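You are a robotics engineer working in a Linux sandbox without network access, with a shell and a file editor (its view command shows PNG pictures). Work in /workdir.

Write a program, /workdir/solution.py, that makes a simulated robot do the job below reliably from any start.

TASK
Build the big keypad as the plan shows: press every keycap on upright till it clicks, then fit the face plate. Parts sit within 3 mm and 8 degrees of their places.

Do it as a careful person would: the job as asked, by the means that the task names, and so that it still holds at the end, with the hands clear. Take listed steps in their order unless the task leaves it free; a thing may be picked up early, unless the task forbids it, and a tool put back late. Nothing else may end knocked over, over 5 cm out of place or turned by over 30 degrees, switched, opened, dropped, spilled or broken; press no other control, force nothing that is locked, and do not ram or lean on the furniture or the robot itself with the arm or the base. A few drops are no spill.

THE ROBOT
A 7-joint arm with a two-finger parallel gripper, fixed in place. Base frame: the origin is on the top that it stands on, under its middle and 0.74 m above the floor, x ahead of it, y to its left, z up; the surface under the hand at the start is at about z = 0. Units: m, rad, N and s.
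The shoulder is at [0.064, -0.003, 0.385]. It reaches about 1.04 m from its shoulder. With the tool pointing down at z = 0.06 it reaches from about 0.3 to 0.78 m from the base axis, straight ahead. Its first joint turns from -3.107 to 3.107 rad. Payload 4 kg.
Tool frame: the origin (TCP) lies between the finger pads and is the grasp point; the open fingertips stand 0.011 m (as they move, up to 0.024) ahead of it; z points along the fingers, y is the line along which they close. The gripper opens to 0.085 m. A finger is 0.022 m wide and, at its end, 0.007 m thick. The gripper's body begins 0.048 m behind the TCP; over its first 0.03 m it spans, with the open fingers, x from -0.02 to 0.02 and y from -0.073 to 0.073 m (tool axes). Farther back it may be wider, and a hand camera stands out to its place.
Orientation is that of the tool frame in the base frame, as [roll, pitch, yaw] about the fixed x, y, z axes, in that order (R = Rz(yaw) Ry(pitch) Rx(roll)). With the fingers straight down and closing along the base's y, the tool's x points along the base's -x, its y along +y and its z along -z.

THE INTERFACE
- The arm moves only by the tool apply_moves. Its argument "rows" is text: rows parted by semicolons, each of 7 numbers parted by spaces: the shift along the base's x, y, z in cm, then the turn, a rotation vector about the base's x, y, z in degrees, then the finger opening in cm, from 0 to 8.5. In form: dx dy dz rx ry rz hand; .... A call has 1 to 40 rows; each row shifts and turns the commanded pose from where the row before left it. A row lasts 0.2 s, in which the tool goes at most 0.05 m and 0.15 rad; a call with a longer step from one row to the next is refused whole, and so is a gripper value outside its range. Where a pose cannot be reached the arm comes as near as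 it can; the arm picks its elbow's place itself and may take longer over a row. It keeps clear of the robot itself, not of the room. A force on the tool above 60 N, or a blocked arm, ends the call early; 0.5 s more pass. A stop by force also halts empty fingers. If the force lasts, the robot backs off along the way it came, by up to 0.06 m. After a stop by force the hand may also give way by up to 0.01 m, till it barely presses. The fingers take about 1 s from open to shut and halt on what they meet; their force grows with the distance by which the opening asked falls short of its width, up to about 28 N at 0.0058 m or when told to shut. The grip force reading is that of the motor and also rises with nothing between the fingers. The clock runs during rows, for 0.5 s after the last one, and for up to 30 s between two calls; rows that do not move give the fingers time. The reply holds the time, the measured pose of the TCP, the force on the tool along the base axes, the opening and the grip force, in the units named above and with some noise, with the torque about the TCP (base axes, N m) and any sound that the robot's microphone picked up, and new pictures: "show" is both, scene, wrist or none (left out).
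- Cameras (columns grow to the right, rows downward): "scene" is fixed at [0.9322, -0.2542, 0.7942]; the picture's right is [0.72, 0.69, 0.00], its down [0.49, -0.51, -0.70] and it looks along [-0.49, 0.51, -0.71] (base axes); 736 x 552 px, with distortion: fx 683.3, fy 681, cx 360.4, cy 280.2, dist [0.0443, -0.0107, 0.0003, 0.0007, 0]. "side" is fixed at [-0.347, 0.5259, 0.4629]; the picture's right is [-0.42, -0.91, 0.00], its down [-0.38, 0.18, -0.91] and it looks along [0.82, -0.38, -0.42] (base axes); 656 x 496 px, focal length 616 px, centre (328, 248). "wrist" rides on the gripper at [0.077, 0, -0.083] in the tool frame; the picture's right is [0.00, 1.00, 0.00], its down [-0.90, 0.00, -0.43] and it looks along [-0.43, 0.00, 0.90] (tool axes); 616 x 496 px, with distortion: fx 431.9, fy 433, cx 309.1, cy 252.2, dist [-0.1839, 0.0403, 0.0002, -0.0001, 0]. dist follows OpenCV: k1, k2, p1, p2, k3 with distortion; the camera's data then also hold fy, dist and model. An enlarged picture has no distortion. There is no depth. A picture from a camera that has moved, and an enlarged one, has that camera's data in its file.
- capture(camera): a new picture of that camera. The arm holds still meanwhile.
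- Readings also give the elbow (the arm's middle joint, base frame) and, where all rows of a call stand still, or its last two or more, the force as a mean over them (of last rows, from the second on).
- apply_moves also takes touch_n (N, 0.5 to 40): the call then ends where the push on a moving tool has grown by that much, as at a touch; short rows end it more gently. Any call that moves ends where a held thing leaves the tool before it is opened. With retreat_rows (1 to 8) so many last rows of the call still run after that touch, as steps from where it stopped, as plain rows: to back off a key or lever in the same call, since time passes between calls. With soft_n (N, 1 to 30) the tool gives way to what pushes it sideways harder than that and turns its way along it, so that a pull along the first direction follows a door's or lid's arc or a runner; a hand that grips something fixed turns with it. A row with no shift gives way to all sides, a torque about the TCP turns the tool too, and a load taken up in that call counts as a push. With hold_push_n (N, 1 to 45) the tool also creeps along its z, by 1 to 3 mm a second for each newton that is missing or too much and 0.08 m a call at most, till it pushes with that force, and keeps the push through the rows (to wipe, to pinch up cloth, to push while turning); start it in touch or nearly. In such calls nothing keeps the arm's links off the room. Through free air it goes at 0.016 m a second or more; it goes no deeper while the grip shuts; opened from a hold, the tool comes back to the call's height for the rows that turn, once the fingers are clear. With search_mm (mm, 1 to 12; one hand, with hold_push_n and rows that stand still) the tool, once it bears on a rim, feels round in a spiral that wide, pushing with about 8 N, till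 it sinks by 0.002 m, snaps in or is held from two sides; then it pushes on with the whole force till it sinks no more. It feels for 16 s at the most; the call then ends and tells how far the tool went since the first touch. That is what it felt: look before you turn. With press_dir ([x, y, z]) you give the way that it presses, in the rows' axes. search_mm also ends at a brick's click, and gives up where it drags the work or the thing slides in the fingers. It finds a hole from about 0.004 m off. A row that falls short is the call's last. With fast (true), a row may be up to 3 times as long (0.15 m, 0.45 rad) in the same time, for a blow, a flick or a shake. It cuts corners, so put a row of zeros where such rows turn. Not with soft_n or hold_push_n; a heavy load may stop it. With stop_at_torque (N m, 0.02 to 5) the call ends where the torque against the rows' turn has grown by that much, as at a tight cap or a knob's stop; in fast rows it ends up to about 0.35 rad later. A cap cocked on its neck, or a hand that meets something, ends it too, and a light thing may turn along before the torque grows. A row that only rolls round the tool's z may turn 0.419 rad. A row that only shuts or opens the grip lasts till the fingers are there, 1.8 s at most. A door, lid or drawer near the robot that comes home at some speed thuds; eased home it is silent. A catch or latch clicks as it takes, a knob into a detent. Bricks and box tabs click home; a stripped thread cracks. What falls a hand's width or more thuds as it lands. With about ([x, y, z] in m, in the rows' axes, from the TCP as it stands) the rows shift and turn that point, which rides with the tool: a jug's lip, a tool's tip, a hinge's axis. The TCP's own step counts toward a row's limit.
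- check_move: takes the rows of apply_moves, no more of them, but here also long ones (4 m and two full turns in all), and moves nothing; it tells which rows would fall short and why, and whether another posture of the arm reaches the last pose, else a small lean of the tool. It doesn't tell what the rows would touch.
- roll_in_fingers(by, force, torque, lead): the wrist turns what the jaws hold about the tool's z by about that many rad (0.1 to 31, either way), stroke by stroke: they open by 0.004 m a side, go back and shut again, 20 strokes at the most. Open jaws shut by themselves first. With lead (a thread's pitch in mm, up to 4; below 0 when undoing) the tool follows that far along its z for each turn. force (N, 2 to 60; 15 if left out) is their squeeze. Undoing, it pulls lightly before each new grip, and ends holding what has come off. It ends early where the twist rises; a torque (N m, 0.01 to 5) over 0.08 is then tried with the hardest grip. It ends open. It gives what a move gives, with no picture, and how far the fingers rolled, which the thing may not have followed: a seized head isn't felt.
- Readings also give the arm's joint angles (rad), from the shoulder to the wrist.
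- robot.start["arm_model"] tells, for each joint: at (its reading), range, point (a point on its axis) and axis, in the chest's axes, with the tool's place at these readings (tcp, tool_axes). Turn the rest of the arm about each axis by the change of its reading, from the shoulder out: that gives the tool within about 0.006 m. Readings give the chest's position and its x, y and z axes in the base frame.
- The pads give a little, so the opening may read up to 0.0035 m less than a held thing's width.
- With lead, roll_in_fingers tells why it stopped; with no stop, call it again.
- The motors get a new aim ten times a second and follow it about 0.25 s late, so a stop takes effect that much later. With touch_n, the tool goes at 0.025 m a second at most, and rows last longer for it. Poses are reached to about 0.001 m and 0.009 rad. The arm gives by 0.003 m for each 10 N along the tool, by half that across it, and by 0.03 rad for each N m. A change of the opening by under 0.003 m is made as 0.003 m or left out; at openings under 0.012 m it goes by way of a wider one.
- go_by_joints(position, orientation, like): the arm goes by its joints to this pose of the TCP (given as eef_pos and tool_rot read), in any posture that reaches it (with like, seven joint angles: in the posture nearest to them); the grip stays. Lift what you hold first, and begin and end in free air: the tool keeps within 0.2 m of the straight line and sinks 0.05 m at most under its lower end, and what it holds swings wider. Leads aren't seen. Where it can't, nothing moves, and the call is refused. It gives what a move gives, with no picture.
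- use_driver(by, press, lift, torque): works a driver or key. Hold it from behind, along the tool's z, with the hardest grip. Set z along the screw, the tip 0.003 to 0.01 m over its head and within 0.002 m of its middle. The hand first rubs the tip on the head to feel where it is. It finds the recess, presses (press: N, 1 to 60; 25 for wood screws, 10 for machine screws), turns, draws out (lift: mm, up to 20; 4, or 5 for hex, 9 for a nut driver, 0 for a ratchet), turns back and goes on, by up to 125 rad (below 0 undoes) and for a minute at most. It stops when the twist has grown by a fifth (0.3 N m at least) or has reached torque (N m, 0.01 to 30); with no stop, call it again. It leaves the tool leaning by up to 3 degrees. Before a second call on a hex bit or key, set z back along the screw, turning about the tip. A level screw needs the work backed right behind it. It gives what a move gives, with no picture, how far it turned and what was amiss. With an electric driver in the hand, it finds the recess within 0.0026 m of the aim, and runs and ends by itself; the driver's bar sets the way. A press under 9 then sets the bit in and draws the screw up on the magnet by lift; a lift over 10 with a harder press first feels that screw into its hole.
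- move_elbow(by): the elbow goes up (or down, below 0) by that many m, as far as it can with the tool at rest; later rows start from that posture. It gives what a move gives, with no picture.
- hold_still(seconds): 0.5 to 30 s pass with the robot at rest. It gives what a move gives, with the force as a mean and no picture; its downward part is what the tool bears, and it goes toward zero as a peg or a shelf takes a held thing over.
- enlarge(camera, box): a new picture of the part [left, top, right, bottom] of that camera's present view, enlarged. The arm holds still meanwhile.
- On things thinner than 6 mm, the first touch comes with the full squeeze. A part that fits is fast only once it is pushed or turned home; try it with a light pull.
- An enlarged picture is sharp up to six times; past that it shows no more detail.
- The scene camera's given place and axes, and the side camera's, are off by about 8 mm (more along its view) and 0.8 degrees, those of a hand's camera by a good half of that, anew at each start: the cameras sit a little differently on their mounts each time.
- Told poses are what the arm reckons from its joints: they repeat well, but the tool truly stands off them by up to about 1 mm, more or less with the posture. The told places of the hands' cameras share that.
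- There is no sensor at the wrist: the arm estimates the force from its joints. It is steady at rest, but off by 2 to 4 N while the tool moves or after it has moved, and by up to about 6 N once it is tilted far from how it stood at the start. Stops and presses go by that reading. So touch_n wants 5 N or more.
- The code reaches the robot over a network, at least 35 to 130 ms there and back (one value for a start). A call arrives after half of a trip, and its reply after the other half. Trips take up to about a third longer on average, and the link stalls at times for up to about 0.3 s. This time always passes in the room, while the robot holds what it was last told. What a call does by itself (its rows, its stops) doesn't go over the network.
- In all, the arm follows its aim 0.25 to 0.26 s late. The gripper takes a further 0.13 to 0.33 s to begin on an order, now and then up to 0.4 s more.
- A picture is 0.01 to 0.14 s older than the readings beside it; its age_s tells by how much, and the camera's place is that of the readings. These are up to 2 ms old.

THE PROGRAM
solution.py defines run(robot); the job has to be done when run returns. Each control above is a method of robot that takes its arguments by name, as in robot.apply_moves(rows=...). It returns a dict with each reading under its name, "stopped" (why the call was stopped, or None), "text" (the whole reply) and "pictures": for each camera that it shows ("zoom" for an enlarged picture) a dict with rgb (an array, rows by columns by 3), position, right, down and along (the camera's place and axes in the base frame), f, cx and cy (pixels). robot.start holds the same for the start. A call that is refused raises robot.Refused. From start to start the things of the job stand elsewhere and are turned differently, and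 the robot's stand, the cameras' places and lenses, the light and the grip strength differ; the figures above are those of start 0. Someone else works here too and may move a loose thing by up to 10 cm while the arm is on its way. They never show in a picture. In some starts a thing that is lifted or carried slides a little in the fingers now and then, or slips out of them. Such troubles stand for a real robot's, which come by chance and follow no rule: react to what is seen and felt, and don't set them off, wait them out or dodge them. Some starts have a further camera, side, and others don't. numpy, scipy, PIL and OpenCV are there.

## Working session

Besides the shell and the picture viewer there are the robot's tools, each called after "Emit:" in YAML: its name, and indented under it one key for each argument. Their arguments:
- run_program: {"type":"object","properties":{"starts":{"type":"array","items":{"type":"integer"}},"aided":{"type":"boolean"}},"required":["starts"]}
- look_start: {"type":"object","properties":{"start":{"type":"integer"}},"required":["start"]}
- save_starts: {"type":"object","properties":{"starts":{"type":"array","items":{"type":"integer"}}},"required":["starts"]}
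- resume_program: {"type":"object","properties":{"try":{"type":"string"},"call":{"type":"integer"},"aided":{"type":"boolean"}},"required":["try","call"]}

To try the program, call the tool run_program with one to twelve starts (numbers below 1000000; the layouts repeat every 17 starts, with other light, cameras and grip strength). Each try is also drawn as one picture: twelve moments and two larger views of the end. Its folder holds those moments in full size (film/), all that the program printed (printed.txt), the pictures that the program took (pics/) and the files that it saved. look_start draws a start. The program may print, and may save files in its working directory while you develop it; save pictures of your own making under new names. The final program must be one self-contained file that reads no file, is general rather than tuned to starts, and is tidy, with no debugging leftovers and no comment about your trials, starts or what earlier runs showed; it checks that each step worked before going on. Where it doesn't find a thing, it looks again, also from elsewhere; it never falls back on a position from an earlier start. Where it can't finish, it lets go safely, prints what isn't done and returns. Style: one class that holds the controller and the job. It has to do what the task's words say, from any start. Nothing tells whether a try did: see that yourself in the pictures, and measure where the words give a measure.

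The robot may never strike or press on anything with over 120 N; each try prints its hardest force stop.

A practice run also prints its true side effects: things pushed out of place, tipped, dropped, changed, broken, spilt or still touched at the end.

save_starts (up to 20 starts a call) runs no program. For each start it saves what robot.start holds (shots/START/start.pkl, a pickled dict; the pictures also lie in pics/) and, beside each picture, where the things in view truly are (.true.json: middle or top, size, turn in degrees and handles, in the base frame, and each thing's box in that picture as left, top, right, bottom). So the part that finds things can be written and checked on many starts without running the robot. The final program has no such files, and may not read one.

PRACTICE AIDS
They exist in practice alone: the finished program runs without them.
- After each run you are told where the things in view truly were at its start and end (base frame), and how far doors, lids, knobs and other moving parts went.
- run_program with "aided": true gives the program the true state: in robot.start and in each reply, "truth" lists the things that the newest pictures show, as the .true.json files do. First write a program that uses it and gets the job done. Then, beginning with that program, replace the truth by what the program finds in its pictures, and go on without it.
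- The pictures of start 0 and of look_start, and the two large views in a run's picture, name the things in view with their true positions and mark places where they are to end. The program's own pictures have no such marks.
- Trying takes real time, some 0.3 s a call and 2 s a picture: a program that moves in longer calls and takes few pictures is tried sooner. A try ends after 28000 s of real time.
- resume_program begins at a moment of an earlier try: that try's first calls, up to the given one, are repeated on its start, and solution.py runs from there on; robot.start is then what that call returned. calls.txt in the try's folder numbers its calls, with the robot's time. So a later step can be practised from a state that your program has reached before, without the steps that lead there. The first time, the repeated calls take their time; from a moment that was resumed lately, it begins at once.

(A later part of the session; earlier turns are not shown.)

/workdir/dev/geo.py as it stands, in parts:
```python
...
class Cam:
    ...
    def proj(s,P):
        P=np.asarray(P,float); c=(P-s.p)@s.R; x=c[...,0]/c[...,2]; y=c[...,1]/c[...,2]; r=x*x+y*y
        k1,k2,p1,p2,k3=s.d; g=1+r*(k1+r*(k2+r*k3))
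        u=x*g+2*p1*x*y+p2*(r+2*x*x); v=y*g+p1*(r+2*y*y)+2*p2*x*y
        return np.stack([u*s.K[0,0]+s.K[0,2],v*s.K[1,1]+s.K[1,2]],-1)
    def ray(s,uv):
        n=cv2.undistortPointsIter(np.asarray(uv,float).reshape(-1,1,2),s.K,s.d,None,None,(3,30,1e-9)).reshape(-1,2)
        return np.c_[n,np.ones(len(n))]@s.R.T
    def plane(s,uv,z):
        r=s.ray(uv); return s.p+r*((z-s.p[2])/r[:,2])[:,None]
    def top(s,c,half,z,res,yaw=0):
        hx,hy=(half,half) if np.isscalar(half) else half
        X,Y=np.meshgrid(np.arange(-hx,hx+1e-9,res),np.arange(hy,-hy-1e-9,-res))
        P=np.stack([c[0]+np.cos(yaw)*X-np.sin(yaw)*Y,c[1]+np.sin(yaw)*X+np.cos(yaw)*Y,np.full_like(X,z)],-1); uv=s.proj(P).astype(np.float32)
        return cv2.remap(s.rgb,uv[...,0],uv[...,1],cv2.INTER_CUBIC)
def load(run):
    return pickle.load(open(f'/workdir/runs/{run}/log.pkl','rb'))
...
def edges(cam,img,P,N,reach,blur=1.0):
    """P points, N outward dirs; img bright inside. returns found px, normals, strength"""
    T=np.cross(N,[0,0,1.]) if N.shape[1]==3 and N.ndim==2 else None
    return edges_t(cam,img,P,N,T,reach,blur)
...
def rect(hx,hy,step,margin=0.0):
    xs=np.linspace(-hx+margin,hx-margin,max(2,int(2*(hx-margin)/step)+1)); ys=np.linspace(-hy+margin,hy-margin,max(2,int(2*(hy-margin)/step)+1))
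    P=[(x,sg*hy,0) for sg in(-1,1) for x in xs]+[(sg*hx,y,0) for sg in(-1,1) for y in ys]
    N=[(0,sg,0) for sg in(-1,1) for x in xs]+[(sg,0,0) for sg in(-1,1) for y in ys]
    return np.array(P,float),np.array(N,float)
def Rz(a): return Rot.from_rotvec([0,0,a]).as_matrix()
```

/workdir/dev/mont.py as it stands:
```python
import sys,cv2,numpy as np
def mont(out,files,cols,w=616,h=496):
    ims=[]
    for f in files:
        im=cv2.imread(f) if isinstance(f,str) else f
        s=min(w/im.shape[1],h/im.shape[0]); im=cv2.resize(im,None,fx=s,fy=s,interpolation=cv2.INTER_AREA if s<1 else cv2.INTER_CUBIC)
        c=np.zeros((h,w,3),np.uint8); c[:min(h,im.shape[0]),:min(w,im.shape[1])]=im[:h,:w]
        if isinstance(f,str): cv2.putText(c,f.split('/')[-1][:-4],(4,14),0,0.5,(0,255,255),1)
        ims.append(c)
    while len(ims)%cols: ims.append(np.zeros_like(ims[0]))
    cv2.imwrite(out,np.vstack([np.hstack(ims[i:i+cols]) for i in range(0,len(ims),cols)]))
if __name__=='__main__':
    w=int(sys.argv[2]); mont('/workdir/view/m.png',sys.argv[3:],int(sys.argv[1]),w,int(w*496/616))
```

Emit:
run_program:
  starts: [0]
  aided: true

```text
start 0: the program ran to its end; ended at 109 s after 105 calls; force stops 0; side effects: none; picture: runs/005_start0/film.png
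truly, at the start (base frame, m): face plate middle [0.712, 0.33, 0.018], turned 0.0 degrees; number keycap middle [0.09, 0.239, 0.012], turned 8.0 degrees; clear keycap middle [0.15, 0.239, 0.012], turned -5.0 degrees; number keycap middle [0.21, 0.239, 0.012], turned 84.0 degrees; number keycap middle [0.27, 0.239, 0.012], turned -12.0 degrees; number keycap middle [0.09, 0.311, 0.012], turned -6.0 degrees; number keycap middle [0.15, 0.311, 0.012], turned -88.0 degrees; confirm keycap middle [0.21, 0.311, 0.012], turned 4.0 degrees; number keycap middle [0.27, 0.311, 0.012], turned 14.0 degrees; number keycap middle [0.621, 0.195, 0.012], turned -7.0 degrees; number keycap middle [0.681, 0.194, 0.012], turned 6.0 degrees; cancel keycap middle [0.741, 0.194, 0.012], turned -3.0 degrees; number keycap middle [0.801, 0.193, 0.012], turned 93.0 degrees; keypad plan middle [0.439, 0.555, 0.133], turned 0.0 degrees; switch board middle [0.45, 0.27, 0.029], turned 0.0 degrees; small keycap tray middle [0.18, 0.275, 0.006], turned 0.0 degrees
truly, at the end (base frame, m): face plate middle [0.712, 0.33, 0.018], turned 0.0 degrees; number keycap middle [0.09, 0.239, 0.012], turned 8.0 degrees; clear keycap middle [0.15, 0.239, 0.012], turned -5.0 degrees; number keycap middle [0.21, 0.239, 0.012], turned 84.0 degrees; number keycap middle [0.471, 0.208, 0.042], turned 0.0 degrees; number keycap middle [0.09, 0.311, 0.012], turned -6.0 degrees; number keycap middle [0.15, 0.311, 0.012], turned -88.0 degrees; confirm keycap middle [0.21, 0.311, 0.012], turned 4.0 degrees; number keycap middle [0.471, 0.25, 0.042], turned 0.0 degrees; number keycap middle [0.621, 0.195, 0.012], turned -7.0 degrees; number keycap middle [0.681, 0.194, 0.012], turned 6.0 degrees; cancel keycap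 middle [0.741, 0.194, 0.012], turned -3.0 degrees; number keycap middle [0.801, 0.193, 0.012], turned 93.0 degrees; switch board middle [0.45, 0.27, 0.029], turned 0.0 degrees; large keycap tray middle [0.712, 0.296, 0.006], turned 0.0 degrees; small keycap tray middle [0.18, 0.275, 0.006], turned 0.0 degrees
.29 -0.29] F [-2.4, -2.9, 19.3] w 0.0 q [0.539, 0.85, 0.101, 1.819, -0.157, 0.476, -0.339] None
    time: 100.8 | eef_pos: [0.4708, 0.2095, 0.0732] | wrist_force: [-2.4, -2.9, 19.3] | mean force: [-2.45, -2.92, 19.29] | moment: [0.12, 0.12, -0.03] | gripper_width: 0.0 | finger_force: 17.9
z0.0650 t 102.0 err [0.1 1.5 8.2] [-0.09 -0.29 -0.29] F [-3.0, -3.3, 21.3] w 0.0 q [0.539, 0.85, 0.101, 1.819, -0.157, 0.476, -0.339] None
    time: 102.0 | eef_pos: [0.4708, 0.2095, 0.0732] | wrist_force: [-3.0, -3.3, 21.3] | mean force: [-3.03, -3.21, 21.38] | moment: [0.12, 0.14, -0.02] | gripper_width: 0.0 | finger_force: 18.2
z0.0640 t 103.2 err [0.1 1.5 9.2] [-0.09 -0.29 -0.29] F [-3.5, -3.5, 23.5] w 0.0 q [0.539, 0.85, 0.101, 1.819, -0.157, 0.476, -0.339] None
    time: 103.2 | eef_pos: [0.4708, 0.2095, 0.0732] | wrist_force: [-3.5, -3.5, 23.5] | mean force: [-3.58, -3.51, 23.48] | moment: [0.13, 0.15, -0.03] | gripper_width: 0.0 | finger_force: 18.5
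z0.0630 t 104.4 err [ 0.1  1.5 10.2] [-0.09 -0.29 -0.29] F [-4.1, -3.8, 25.6] w 0.0 q [0.539, 0.85, 0.101, 1.819, -0.157, 0.476, -0.339] None
    time: 104.4 | eef_pos: [0.4708, 0.2095, 0.0732] | wrist_force: [-4.1, -3.8, 25.6] | mean force: [-4.14, -3.82, 25.6] | moment: [0.09, 0.15, -0.03] | gripper_width: 0.0 | finger_force: 18.2
z0.0620 t 105.6 err [ 0.1  1.5 11.1] [-0.09 -0.29 -0.23] F [-4.6, -4.1, 27.7] w 0.0 q [0.539, 0.85, 0.101, 1.819, -0.157, 0.476, -0.337] None
    time: 105.6 | eef_pos: [0.4708, 0.2095, 0.0731] | wrist_force: [-4.6, -4.1, 27.7] | mean force: [-4.68, -4.14, 27.72] | moment: [0.08, 0.19, 0.0] | gripper_width: 0.0 | finger_force: 18.1
z0.0610 t 106.8 err [ 0.1  1.5 12.1] [-0.09 -0.29 -0.23] F [-5.2, -4.4, 29.8] w 0.0 q [0.539, 0.852, 0.101, 1.819, -0.157, 0.476, -0.337] None
    time: 106.8 | eef_pos: [0.4708, 0.2095, 0.0731] | wrist_force: [-5.2, -4.4, 29.8] | mean force: [-5.23, -4.44, 29.83] | moment: [0.08, 0.17, -0.02] | gripper_width: 0.0 | finger_force: 18.5
z0.0600 t 108.0 err [ 0.1  1.5 13.1] [-0.09 -0.29 -0.23] F [-5.7, -4.8, 31.9] w 0.0 q [0.539, 0.852, 0.101, 1.819, -0.155, 0.476, -0.337] None
    time: 108.0 | eef_pos: [0.4708, 0.2095, 0.0731] | wrist_force: [-5.7, -4.8, 31.9] | mean force: [-5.77, -4.78, 31.96] | moment: [0.07, 0.22, 0.02] | gripper_width: 0.0 | finger_force: 18.3
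up t 108.9 err [-1.1  1.7 -0.2] [-0.21 -0.4  -0.29] F [1.8, -1.1, -0.2] w 0.0 q [0.555, 0.75, 0.122, 1.815, -0.141, 0.579, -0.354] None
    truth number keycap [0.471, 0.208, 0.042] 0.0 0 [0.035, 0.05]
```

```bash
cd /workdir/runs/005_start0; grep -v '^z0' printed.txt | sed -e 's/wrist_force/F/; s/gripper_width/w/; s/finger_force/ff/; s/mean force: \[[^]]*\] |//; s/moment: \[[^]]*\] |//' | cut -c1-260 | head -62
```

```text
gj t 6.0 err [0.2 0.1 0. ] [ 0.   -0.15 -0.18] like [0.47 0.48 0.   1.77 0.   0.89 0.23] q [0.483, 0.48, 0.014, 1.775, -0.005, 0.885, 0.23] None
tray t 8.4 err [-0.2 -0.3 -0.3] [-0.06  0.07  0.11] F [0.5, -1.2, 1.6] w 0.0851 q [1.134, 0.314, -0.045, 2.398, 0.14, 0.262, -0.26] None
mid t 12.1 err [-0.7  0.8  0.3] [-0.02  0.12  0.17] F [-0.4, -2.8, 2.2] w 0.0851 q [0.55, 0.578, 0.054, 1.801, -0.044, 0.764, -0.119] None
tray2 t 14.9 err [-0.8  0.2 -0.3] [-0.14 -0.15  0.02] F [0.6, -0.7, 2.1] w 0.0851 q [0.504, 0.784, 0.096, 1.482, -0.052, 0.443, -0.058] None
mid t 17.9 err [-0.4 -0.2  0.1] [ 0.12 -0.09 -0.19] F [2.4, -2.1, 0.8] w 0.0435 q [0.799, 0.679, 0.099, 2.011, -0.143, 0.457, -0.353] None
over t 19.9 err [0.5 0.1 0.1] [ 0.09  0.02 -0.19] F [1.3, -1.4, -0.7] w 0.0442 q [1.045, 0.7, 0.103, 2.107, -0.204, 0.342, -0.532] None
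down t 21.5 err [ 0.6 -0.2 -0.3] [ 0.06  0.13 -0.19] F [0.1, -1.5, 1.0] w 0.0435 q [1.002, 0.883, 0.044, 2.1, -0.227, 0.164, -0.51] None
grip 0 t 23.0 w 0.0282 27.6 [0.2704 0.3105 0.0321] [0.9, -1.6, 1.7]
up t 24.5 err [0.  0.1 0.3] [ 0.06  0.13 -0.08] F [1.4, 0.0, 1.4] w 0.0282 q [1.047, 0.7, 0.105, 2.107, -0.206, 0.346, -0.531] None
hover t 26.3 err [ 0.3 -0.6  0. ] [ 0.21  0.   -0.  ] F [-0.9, -2.0, 1.0] w 0.0282 q [0.632, 0.82, 0.141, 1.744, -0.192, 0.59, -0.375] None
near t 27.5 err [ 1.2 -0.4  0.1] [ 0.09 -0.11  0.  ] F [0.2, -1.8, 1.9] w 0.0282 q [0.625, 0.874, 0.131, 1.745, -0.199, 0.532, -0.37] None
    time: 28.8 | eef_pos: [0.4719, 0.2499, 0.0729] | F: [1.8, -0.4, 1.0] |   w: 0.0282 | ff: 27.9
    time: 29.9 | eef_pos: [0.4716, 0.2497, 0.0718] | F: [0.3, -1.4, 3.4] |   w: 0.0282 | ff: 28.0
    time: 31.1 | eef_pos: [0.4716, 0.2498, 0.0709] | F: [1.5, -2.2, 2.8] |   w: 0.0282 | ff: 27.6
    time: 32.3 | eef_pos: [0.4718, 0.2496, 0.0698] | F: [0.3, -2.9, 2.7] |   w: 0.0282 | ff: 27.5
    time: 33.5 | eef_pos: [0.4717, 0.2498, 0.0691] | F: [0.3, -2.6, 2.7] |   w: 0.0282 | ff: 27.7
    time: 34.7 | eef_pos: [0.4716, 0.2495, 0.0681] | F: [-0.4, -2.3, 2.4] |   w: 0.0282 | ff: 28.3
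    time: 35.9 | eef_pos: [0.4713, 0.2497, 0.0669] | F: [0.3, -0.8, 1.1] |   w: 0.0282 | ff: 28.0
    time: 37.1 | eef_pos: [0.4713, 0.2495, 0.0661] | F: [0.3, -0.6, 2.2] |   w: 0.0282 | ff: 27.7
    time: 38.3 | eef_pos: [0.4714, 0.2497, 0.0647] | F: [-0.7, -0.8, 1.4] |   w: 0.0282 | ff: 28.3
    time: 39.5 | eef_pos: [0.4713, 0.2497, 0.0641] | F: [-0.6, -0.4, 1.9] |   w: 0.0282 | ff: 27.5
    time: 40.7 | eef_pos: [0.4713, 0.2498, 0.064] | F: [-1.1, -0.6, 4.4] |   w: 0.0282 | ff: 28.0
    time: 41.9 | eef_pos: [0.4713, 0.2499, 0.064] | F: [-1.8, -0.8, 6.5] |   w: 0.0282 | ff: 27.7
    time: 43.1 | eef_pos: [0.4713, 0.2501, 0.064] | F: [-2.2, -1.2, 8.5] |   w: 0.0282 | ff: 28.2
    time: 44.3 | eef_pos: [0.4714, 0.2503, 0.064] | F: [-2.8, -1.7, 10.6] |   w: 0.0282 | ff: 27.7
    time: 45.5 | eef_pos: [0.4715, 0.2503, 0.064] | F: [-3.4, -2.2, 12.7] |   w: 0.0282 | ff: 28.6
    time: 46.7 | eef_pos: [0.4715, 0.2503, 0.064] | F: [-4.0, -2.5, 14.6] |   w: 0.0282 | ff: 28.2
    time: 47.9 | eef_pos: [0.4715, 0.2503, 0.064] | F: [-3.9, -2.5, 14.8] |   w: 0.0282 | ff: 27.8
    time: 49.1 | eef_pos: [0.4715, 0.2504, 0.0639] | F: [-4.5, -2.9, 16.8] |   w: 0.0282 | ff: 27.5
    time: 50.2 | eef_pos: [0.4715, 0.2504, 0.0639] | F: [-5.1, -3.2, 18.8] |   w: 0.0282 | ff: 27.8
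    time: 51.5 | eef_pos: [0.4715, 0.2504, 0.0638] | F: [-5.6, -3.6, 20.7] |   w: 0.0282 | ff: 27.4
    time: 52.6 | eef_pos: [0.4712, 0.2501, 0.0629] | F: [-5.6, -4.0, 22.1] |   w: 0.0282 | ff: 27.7 | heard: snap
    time: 53.8 | eef_pos: [0.4713, 0.2501, 0.0628] | F: [-5.8, -3.9, 23.7] |   w: 0.0282 | ff: 27.8
    truth number keycap [0.471, 0.25, 0.042] 0.0 0 [0.035, 0.05]
relax t 54.8 err [ 0.  -0.1  0. ] [ 0.49 -0.12 -0.17] F [-2.1, 1.0, 3.5] w 0.0282 q [0.616, 0.895, 0.119, 1.749, -0.206, 0.504, -0.363] None
grip 3.6 t 55.9 w 0.0365 0.0 [0.4721 0.2496 0.0628] [0.9, -1.9, 0.4]
up t 56.9 err [ 0.5 -0.5  0.7] [-0.21 -0.06 -0.11] F [2.3, -1.7, -0.1] w 0.0365 q [0.646, 0.78, 0.157, 1.737, -0.178, 0.639, -0.393] None
    truth number keycap [0.471, 0.25, 0.042] 0.0 0 [0.035, 0.05]
mid t 58.4 err [ 0.5 -0.7  0.8] [ 0.07 -0.13 -0.2 ] F [1.4, -1.9, 1.8] w 0.0445 q [0.871, 0.682, 0.202, 2.012, -0.281, 0.471, -0.675] None
over t 59.5 err [ 1.  -0.5  1.1] [ 0.07 -0.13 -0.09] F [2.6, -1.9, 1.2] w 0.0445 q [0.93, 0.654, 0.119, 2.293, -0.353, 0.208, -0.703] None
down t 61.2 err [ 1.  -0.1 -0.1] [-0.07  0.13 -0.09] F [0.8, -1.3, 0.6] w 0.0445 q [0.84, 0.871, -0.003, 2.279, -0.377, -0.007, -0.677] None
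grip 0 t 62.7 w 0.0282 27.9 [0.2709 0.239  0.0323] [1.2, -1.7, 0.8]
up t 64.2 err [0.3 0.  0.5] [-0.01  0.12 -0.09] F [0.6, -2.5, 0.3] w 0.0282 q [0.934, 0.656, 0.122, 2.292, -0.361, 0.213, -0.695] None
hover t 66.7 err [ 0.3  0.1 -0.1] [-0.09 -0.23 -0.17] F [-1.7, -3.2, 0.0] w 0.0282 q [0.543, 0.794, 0.113, 1.817, -0.15, 0.538, -0.339] None
near t 68.6 err [ 0.7 -0.7  0.8] [-0.09 -0.17 -0.29] F [0.0, -0.5, 2.3] w 0.0282 q [0.531, 0.848, 0.101, 1.812, -0.157, 0.485, -0.33] None
    time: 70.2 | eef_pos: [0.4741, 0.2072, 0.0704] | F: [0.0, -0.9, 2.3] |  w: 0.0282 | ff: 27.5 | stopped in row 5: the force on the tool changed by as much as was asked; the commanded pose now lies on the row's line, as far along as the tool got
    time: 76.1 | eef_pos: [0.4711, 0.2079, 0.0627] | F: [1.9, -1.4, 3.7] |   w: 0.0282 | ff: 28.2 | the tool went since the first touch: [-0.0031, 0.0005, -0.0075] | heard: snap | stopped in row 2: it sank and bears again, or is held from two sides; the comman
    truth number keycap [0.471, 0.208, 0.042] 0.0 0 [0.035, 0.05]
grip 3.6 t 77.4 w 0.0365 0.1 [0.4714 0.2067 0.0626] [0.1, -4.8, 2.6]
up t 78.4 err [ 0.   1.6 -0.1] [-0.21 -0.4  -0.29] F [1.0, -2.3, 0.5] w 0.0365 q [0.555, 0.75, 0.124, 1.812, -0.141, 0.583, -0.351] None
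    truth number keycap [0.471, 0.208, 0.042] 0.0 0 [0.035, 0.05]
grip 0 t 80.0 w 0.0 22.2 [0.4706 0.2094 0.1202] [1.1, -2.3, 1.0]
near t 80.9 err [-0.2  1.6 -0.2] [-0.21 -0.29 -0.29] F [1.6, -1.4, 0.9] w 0.0 q [0.545, 0.833, 0.106, 1.819, -0.154, 0.496, -0.342] None
    time: 82.1 | eef_pos: [0.4705, 0.2093, 0.0807] | F: [1.4, -1.6, 0.8] |   w: 0.0 | ff: 22.8
    time: 83.3 | eef_pos: [0.4705, 0.2093, 0.0808] | F: [1.4, -1.7, 0.7] |   w: 0.0 | ff: 22.3
    time: 84.5 | eef_pos: [0.4707, 0.2097, 0.0793] | F: [0.8, -1.1, 0.6] |   w: 0.0 | ff: 22.3
    time: 85.7 | eef_pos: [0.4704, 0.2093, 0.0783] | F: [0.6, -0.4, 1.9] |   w: 0.0 | ff: 22.6
    time: 86.9 | eef_pos: [0.4704, 0.2095, 0.0772] | F: [0.8, -0.1, 1.7] |   w: 0.0 | ff: 22.2
    time: 88.1 | eef_pos: [0.4707, 0.2094, 0.0763] | F: [0.5, -1.3, 2.2] |   w: 0.0 | ff: 23.1
    time: 89.3 | eef_pos: [0.4704, 0.2097, 0.0752] | F: [0.5, -1.3, 4.3] |   w: 0.0 | ff: 22.9
    time: 90.5 | eef_pos: [0.4705, 0.2096, 0.074] | F: [0.3, -1.0, 2.6] |   w: 0.0 | ff: 22.5
    time: 92.4 | eef_pos: [0.4707, 0.2094, 0.0735] | F: [0.6, -1.6, 4.9] |   w: 0.0 | ff: 17.6
```

```bash
cd /workdir/dev; python3 -c "
from geo import *
from mont import mont
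L=load('005_start0')
ims=[]
for tag,rep,st in L:
    if tag in('tray','at','held0','hover','hoverz','pressed','zafter','tray2') and rep.get('pictures'): ims.append(list(rep['pictures'].values())[0]['rgb'][...,::-1].copy())
mont('/workdir/view/m.png',ims[:8],4,470,378)
"
```

```text
(no output)
```

View /workdir/view/m.png

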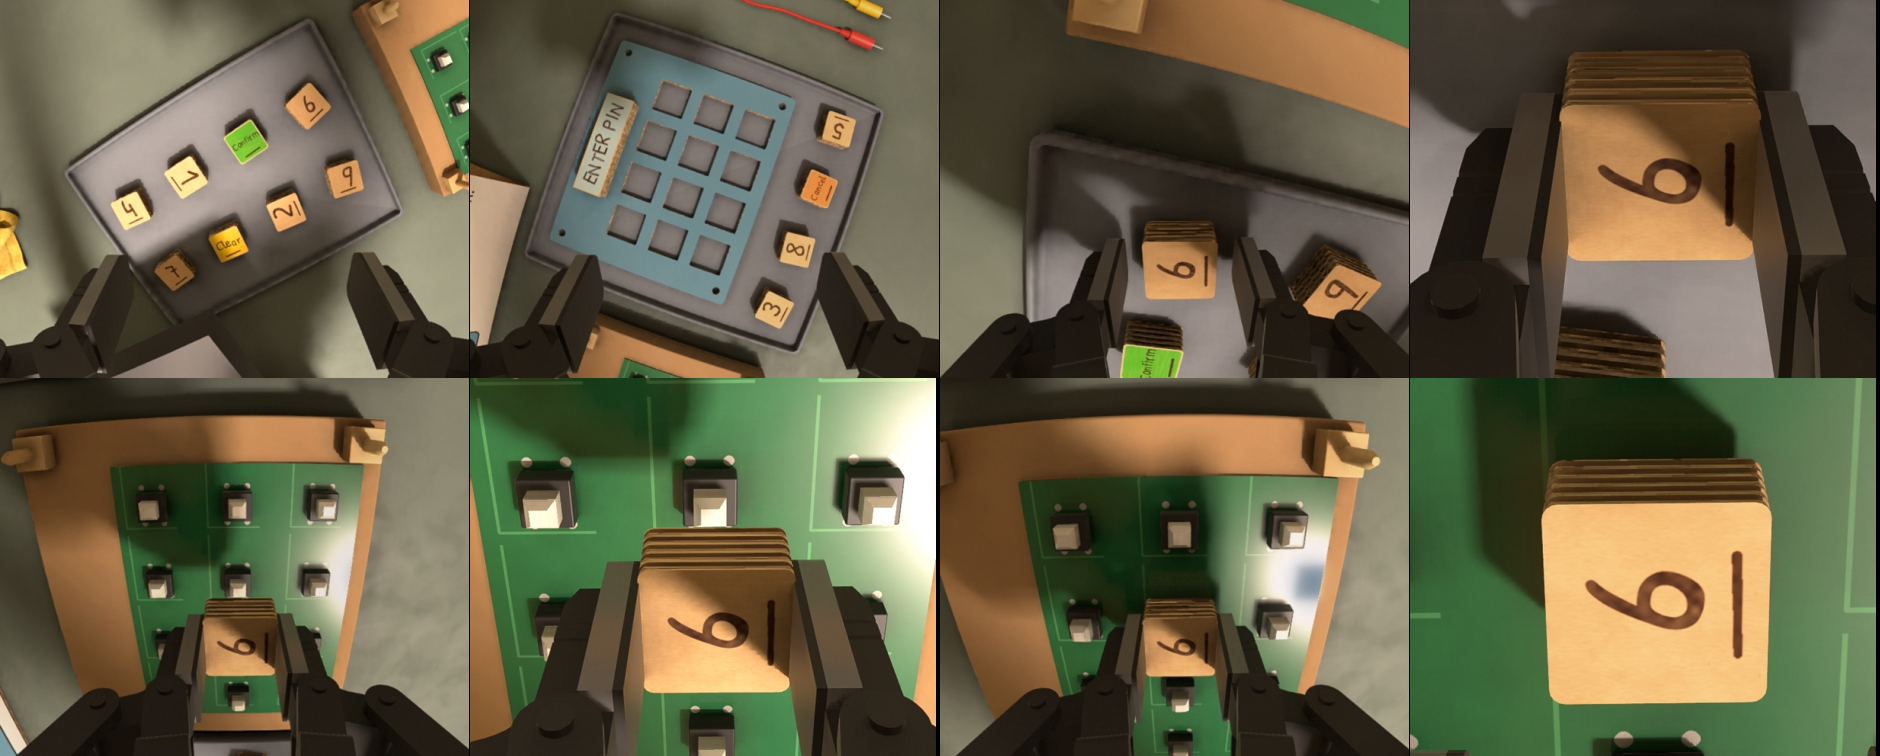

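```bash
cd /workdir/dev; cat > a4.py <<'EOF'
from geo import *
from mont import mont
L=load('005_start0'); th=np.load('th0.npy')
Z=[rep['pictures']['zoom'] for tag,rep,st in L if tag=='zk'][:12]
K=[('7',0.09, 0.239, 8), ('Clear',0.15, 0.239, -5), ('2',0.21, 0.239, 84), ('9',0.27, 0.239, -12), ('4',0.09, 0.311, -6), ('1',0.15, 0.311, -88), ('Confirm',0.21, 0.311, 4), ('6',0.27, 0.311, 14), ('3',0.621, 0.195, -7), ('8',0.681, 0.194, 6), ('Cancel',0.741, 0.194, -3), ('5',0.801, 0.193, 93)]
P0,N0=rect(0.014,0.014,0.001,0.003)
ims={}
for p,(nm,x,y,yaw) in zip(Z,K):
    c=Cam(p,th[:6]); v=np.array([x,y,np.radians(yaw),0.014]); img=p['rgb'].astype(float)[...,:2].max(2)
    for reach in (14,6,3):
        def mod(v): return (P0/0.014*v[3])@Rz(v[2]).T+[v[0],v[1],0.0193]
        uv,n,s=edges(c,img,mod(v),N0@Rz(v[2]).T,reach)
        o=least_squares(lambda v:((c.proj(mod(v))-uv)*n).sum(1)[s>2],v,loss='cauchy',f_scale=reach/6,x_scale=.001); v=o.x
    print(nm,((v[:2]-[x,y])*1000).round(2),round(np.degrees(v[2])-yaw,2),round(v[3]*2000,2),np.median(np.abs(o.fun)).round(2))
    ims[nm]=c.top(v[:2],0.016*v[3]/0.014,0.0193,0.0001*v[3]/0.014*0.999999,v[2])
pickle.dump(ims,open('faces.pkl','wb'))
out=[]
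for k in sorted(ims):
    im=ims[k][...,::-1].copy(); out.append(im)
mont('/workdir/view/m.png',out,6,321,321)
p=[rep['pictures']['zoom'] for tag,rep,st in L if tag=='zp'][0]; c=Cam(p,th[:6]); print(c.p)
cv2.imwrite('/workdir/view/p.png',np.hstack([c.top((0.712,0.33),(0.11,0.1),z,0.00025)[...,::-1] for z in (0.008,0.031)]))
EOF
python3 a4.py
```

```text
7 [ 0.44 -0.12] -0.0 28.4 0.23
Clear [ 0.13 -0.32] 0.01 28.08 0.07
2 [-0.06 -0.35] -0.01 28.05 0.08
9 [-0.08 -0.37] 0.02 28.05 0.05
4 [ 0.2  -0.48] 0.03 28.03 0.09
1 [ 0.01 -0.48] 0.02 28.04 0.03
Confirm [-0.09 -0.56] 0.01 28.06 0.04
6 [-0.22 -0.54] 0.01 28.06 0.05
3 [-0.54 -0.25] -0.43 28.08 0.06
8 [-0.59  0.57] -0.43 28.07 0.11
Cancel [-0.76  0.14] -0.46 28.06 0.07
5 [-0.87  0.73] -0.44 28.08 0.04
[0.70143582 0.29215362 0.31596355]
```

View /workdir/view/m.png

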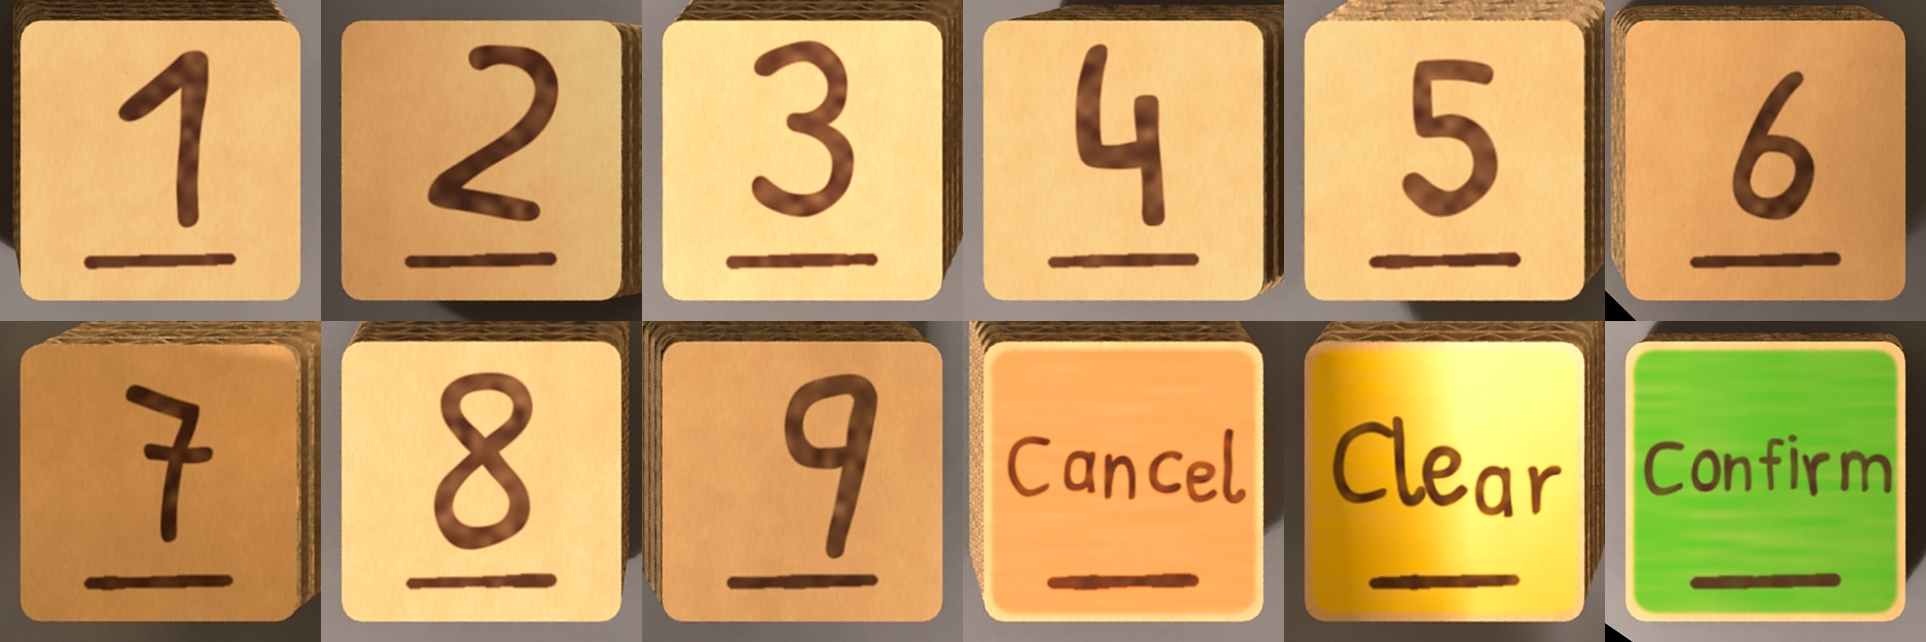

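View /workdir/view/p.png

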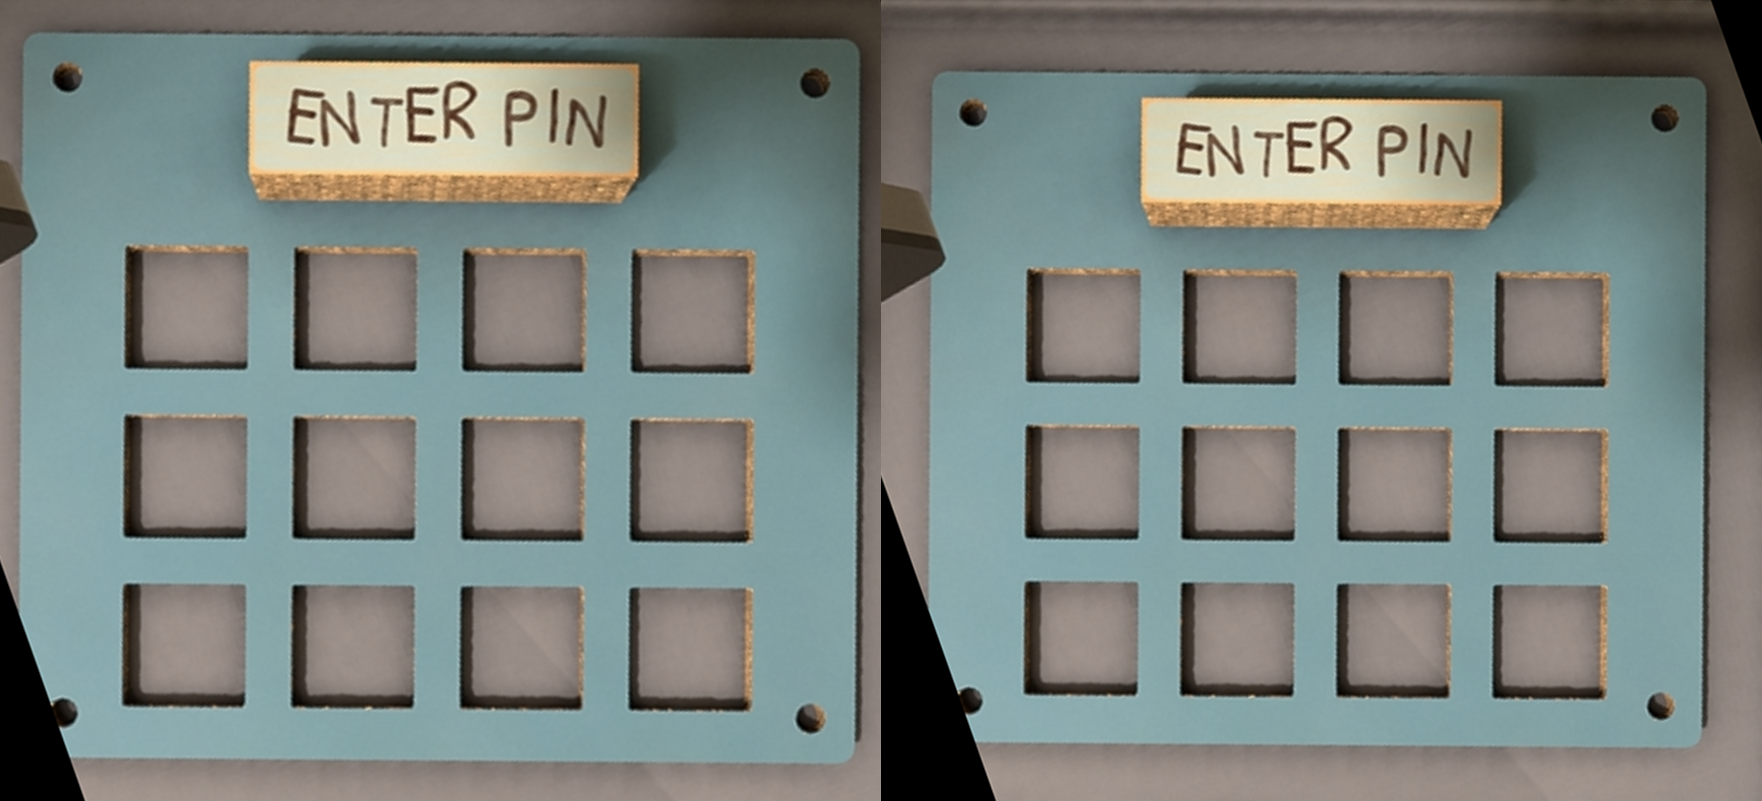

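```bash
cd /workdir/dev; cat > a5.py <<'EOF'
from geo import *
from mont import mont
F=pickle.load(open('faces.pkl','rb'))
def px(*strokes): return [np.array([((x-160)/10,(160-y)/10) for x,y in s]) for s in strokes]
S={'1':[[(-3.2,4.8),(3.4,9.9),(3.0,3),(2.8,-5.8)]],
'2':[[(-0.2,10.2),(4,10.4),(6.6,7.5),(5.5,3.8),(-4,-3.3),(5,-5.1)]],
'3':[[(-3.8,9.3),(0,11),(3.5,9.2),(3.4,5.5),(-0.7,3.8),(3.4,2.2),(4.2,-2),(0.5,-4.8),(-4,-2.8)]],
'4':[[(-2.4,10.7),(-3.6,6),(-3.5,0.3),(2.3,0.3)],[(2.4,5.6),(3,-5.6)]],
'5':[[(4,8.6),(-1.9,9.1),(-2.2,3.7),(2.3,3.4),(4.5,0),(2.9,-3.8),(-0.5,-4.8),(-3.2,-2.3)]],
'6':[[(3,8.1),(-1,3),(-2.6,-2.5),(-0.5,-5),(3,-4.3),(4.2,-0.5),(2,1.4),(-1.8,0.2)]],
'7':[[(-2.7,8.8),(3.2,6.9),(1.5,2),(0.9,-5.3)],[(-0.8,3),(4.5,2.7)]],
'8':[[(0.2,2.5),(-3.2,6.5),(-2.3,9.6),(2.5,9.8),(4.3,6.5),(-3.5,-1.5),(-3.5,-5),(0.5,-6),(4,-3),(0.2,2.5)]],
'9':[[(4.5,2.5),(0.5,2.4),(-1,6),(2,9.4),(6.5,9.4),(3.3,-6.8)]],
'Cancel':px([(82,122),(58,124),(48,150),(62,161),(82,158)],[(125,160),(106,160),(108,137),(126,135),(127,165)],[(145,172),(145,142),(166,146),(168,175)],[(215,135),(193,140),(193,165),(215,165)],[(228,158),(246,147),(229,145),(229,171),(250,174)],[(268,110),(265,170),(280,175)]),
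'Clear':px([(98,110),(68,110),(54,150),(70,174),(98,168)],[(115,102),(114,170),(133,178)],[(143,152),(172,142),(158,128),(142,145),(150,176),(176,175)],[(222,185),(197,187),(200,157),(221,153),(224,190)],[(243,188),(246,150),(272,148)]),
'Confirm':px([(76,128),(52,126),(42,150),(52,171),(74,168)],[(100,135),(89,152),(102,168),(116,150),(100,135)],[(125,168),(126,138),(145,141),(146,166)],[(166,166),(166,126),(180,124)],[(157,141),(178,139)],[(189,133),(189,162)],[(204,170),(206,137),(223,134)],[(239,168),(240,136),(260,142),(261,167)],[(260,142),(281,139),(284,169)])}
def dist(strokes,X,Y):
    d=np.full(X.shape,9.)
    for s in strokes:
        for a,b in zip(s[:-1],s[1:]):
            t=np.clip(((X-a[0])*(b[0]-a[0])+(Y-a[1])*(b[1]-a[1]))/((b-a)@(b-a)+1e-9),0,1)
            d=np.minimum(d,np.hypot(X-a[0]-t*(b[0]-a[0]),Y-a[1]-t*(b[1]-a[1])))
    return d
out=[]
for k in sorted(S):
    im=F[k]; g=im[...,:2].max(2).astype(np.float32); cl=cv2.morphologyEx(g,cv2.MORPH_CLOSE,cv2.getStructuringElement(cv2.MORPH_ELLIPSE,(41,41)))
    ink=np.clip((1-g/cl-0.08)/0.3,0,1); ink=cv2.GaussianBlur(ink,(0,0),2.5)[30:291:2,30:291:2]
    X,Y=np.meshgrid(np.linspace(-13,13,131),np.linspace(13,-13,131))
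    st=[np.array(s,float) for s in S[k]]+[np.array([(-7,-10.1),(7,-9.9)])]; n=np.cumsum([len(s) for s in st])[:-1]; v0=np.r_[np.vstack(st).ravel(),0.8 if len(k)==1 else .4,.6]
    def ren(v):
        s=np.split(v[:-2].reshape(-1,2),n)
        return np.maximum(1/(1+np.exp((dist(s[:-1],X,Y)-v[-2])/0.17)),1/(1+np.exp((dist(s[-1:],X,Y)-v[-1])/0.17)))
    o=least_squares(lambda v:np.r_[(ren(v)-ink).ravel(),(v-v0)*.5],v0,max_nfev=25); v=o.x
    s=np.split(v[:-2].reshape(-1,2),n)
    print(f'    "{k}": "'+' | '.join(' '.join(f'{x*10:.0f},{y*10:.0f}' for x,y in q) for q in s[:-1])+'",',v[-2:].round(2),s[-1].round(2).ravel(),np.corrcoef(ren(v).ravel(),ink.ravel())[0,1].round(3))
    out.append((np.dstack([ink,ren(v),ink])*255).astype(np.uint8))
mont('/workdir/view/m.png',out,12,131,131)
# shelf and stand
def tri(*obs):
    A=0;b=0
    for c,uv in obs:
        r=c.ray([uv])[0]; r/=np.linalg.norm(r); M=np.eye(3)-np.outer(r,r); A=A+M; b=b+M@c.p
    return np.linalg.solve(A,b).round(3)
C={i:Cam(pickle.load(open(f'../shots/{i}/start.pkl','rb'))['scene']) for i in (0,4,5,10,15)}
print('stand corner',tri((C[0],(199,182)),(C[15],(1160-736,946-552)),(C[4],(401,1538-1104))))
for z in (0.5,0.55,0.6,0.65): print(z,C[10].plane([(450,0),(735,185)],z).round(2).tolist(),C[4].plane([(0,103),(90,0)],z).round(2).tolist())
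EOF
python3 a5.py
```

```text
    "1": "-29,49 36,100 28,15 27,-55", [1.15 0.6 ] [ -7.01 -10.18   6.85  -9.88] 0.993
    "2": "-2,104 46,104 67,78 56,38 -46,-33 47,-51", [1.12 0.64] [ -6.97 -10.17   6.84  -9.86] 0.99
    "3": "-38,96 7,112 35,89 31,49 -3,39 40,16 38,-27 1,-49 -42,-29", [0.99 0.61] [ -6.94 -10.17   6.82  -9.87] 0.982
    "4": "-27,104 -36,62 -33,5 23,4 | 22,55 30,-54", [1.16 0.61] [ -6.81 -10.15   6.85  -9.87] 0.994
    "5": "38,88 -20,91 -21,36 25,32 44,-1 31,-31 -5,-47 -31,-24", [1.09 0.63] [ -6.81 -10.16   6.96  -9.88] 0.986
    "6": "27,80 1,46 -26,-21 -15,-46 22,-48 42,-11 30,12 -10,20", [0.95 0.64] [ -6.81 -10.19   6.88  -9.86] 0.991
    "7": "-26,87 31,68 12,8 7,-52 | -8,29 43,26", [0.86 0.64] [ -6.93 -10.19   6.53  -9.91] 0.995
    "8": "8,20 -34,73 -19,99 31,98 44,67 -40,-12 -28,-56 20,-53 43,-25 8,29", [0.92 0.58] [ -6.82 -10.18   6.89  -9.88] 0.979
    "9": "45,22 -2,26 -10,69 15,95 66,94 34,-66", [1.06 0.66] [ -6.85 -10.16   6.79  -9.87] 0.984
    "Cancel": "-79,41 -105,39 -114,12 -101,-12 -81,-8 | -35,-5 -56,-4 -54,25 -34,26 -34,-7 | -15,-12 -14,21 6,19 9,-12 | 53,27 31,21 31,-6 53,-7 | 68,-4 89,11 68,15 69,-17 89,-14 | 105,48 104,-17 118,-14", [0.32 0.61] [ -6.83 -10.16   6.8   -9.87] 0.975
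    "Clear": "-54,52 -93,52 -109,16 -96,-17 -64,-13 | -48,59 -40,-20 -18,-10 | -18,-2 14,19 -1,33 -18,17 -7,-21 18,-11 | 61,-29 36,-25 38,8 60,10 63,-30 | 92,-25 91,6 110,10", [0.47 0.63] [ -6.84 -10.17   6.66  -9.88] 0.971
    "Confirm": "-87,36 -110,35 -119,11 -110,-11 -88,-7 | -64,26 -72,4 -59,-8 -44,8 -56,29 | -38,-4 -38,22 -19,19 -17,-4 | 5,-2 5,37 14,40 | -1,21 11,21 | 29,30 29,-2 | 49,-9 43,20 60,24 | 79,-5 80,26 99,23 99,-4 | 101,22 120,22 123,-6", [0.41 0.68] [ -6.8  -10.16   6.84  -9.86] 0.983/workdir/dev/a5.py:27: RuntimeWarning: invalid value encountered in divide
  ink=np.clip((1-g/cl-0.08)/0.3,0,1); ink=cv2.GaussianBlur(ink,(0,0),2.5)[30:291:2,30:291:2]
Traceback (most recent call last):
  File "/workdir/dev/a5.py", line 44, in <module>
    C={i:Cam(pickle.load(open(f'../shots/{i}/start.pkl','rb'))['scene']) for i in (0,4,5,10,15)}
             ~~~~~~~~~~~~~~~~~~~~~~~~~~~~~~~~~~~~~~~~~~~~~~~~~^^^^^^^^^
KeyError: 'scene'
```

View /workdir/view/m.png

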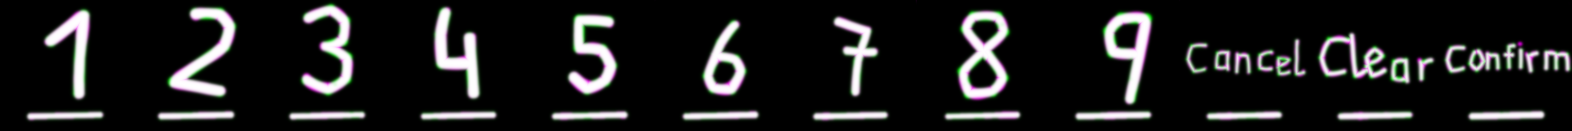

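```bash
cd /workdir/dev; cat > a6.py <<'EOF'
from geo import *
def tri(*obs):
    A=0;b=0
    for c,uv in obs:
        r=c.ray([uv])[0]; r/=np.linalg.norm(r); M=np.eye(3)-np.outer(r,r); A=A+M; b=b+M@c.p
    return np.linalg.solve(A,b).round(3)
C={i:Cam(pickle.load(open(f'../shots/{i}/start.pkl','rb'))['pictures']['scene']) for i in (0,4,5,10,15)}
p=tri((C[0],(199,182)),(C[15],(1160-736,946-552)),(C[4],(401,1538-1104)));print('stand corner',p)
print('pole',C[0].plane([(110,153)],p[2]).round(3),C[15].plane([(1280-736,1065-552)],p[2]).round(3))
for z in (0.5,0.55,0.6,0.65): print(z,C[10].plane([(450,0),(735,185)],z).round(2).tolist(),C[4].plane([(0,103),(90,0)],z).round(2).tolist())
for i in range(17):
    s=pickle.load(open(f'../shots/{i}/start.pkl','rb')); im=s['pictures']['wrist']['rgb']; g=im[...,1].astype(float)
    print(i,s['pictures']['wrist']['age_s'],im.reshape(-1,3).mean(0).round(),np.median(np.abs(g-cv2.medianBlur(im[...,1].copy(),5))).round(1),end=' | ')
EOF
python3 a6.py
```

```text
stand corner [0.116 0.22  0.11 ]
pole [[-0.062  0.161  0.11 ]] [[-0.039  0.177  0.11 ]]
0.5 [[0.38, 0.51, 0.5], [0.84, 0.51, 0.5]] [[0.21, 0.57, 0.5], [0.49, 0.57, 0.5]]
0.55 [[0.41, 0.47, 0.55], [0.83, 0.47, 0.55]] [[0.1, 0.5, 0.55], [0.31, 0.5, 0.55]]
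0.6 [[0.43, 0.43, 0.6], [0.83, 0.43, 0.6]] [[-0.01, 0.44, 0.6], [0.14, 0.44, 0.6]]
0.65 [[0.46, 0.39, 0.65], [0.83, 0.39, 0.65]] [[-0.12, 0.38, 0.65], [-0.04, 0.38, 0.65]]
0 0.09 [113. 104.  83.] 1.0 | 1 0.022 [134. 119.  93.] 2.0 | 2 0.112 [101.  99.  85.] 1.0 | 3 0.028 [121. 124. 109.] 1.0 | 4 0.077 [101.  95.  76.] 1.0 | 5 0.1 [133. 133. 111.] 1.0 | 6 0.028 [123. 120. 100.] 1.0 | 7 0.094 [97. 99. 84.] 1.0 | 8 0.047 [120. 123. 103.] 1.0 | 9 0.035 [123. 115.  94.] 1.0 | 10 0.106 [98. 99. 88.] 1.0 | 11 0.046 [113. 100.  79.] 1.0 | 12 0.023 [111. 107.  85.] 1.0 | 13 0.028 [115. 110.  85.] 1.0 | 14 0.015 [144. 127. 103.] 1.0 | 15 0.031 [119. 116.  90.] 1.0 | 16 0.072 [111.  99.  85.] 0.0 | 
```

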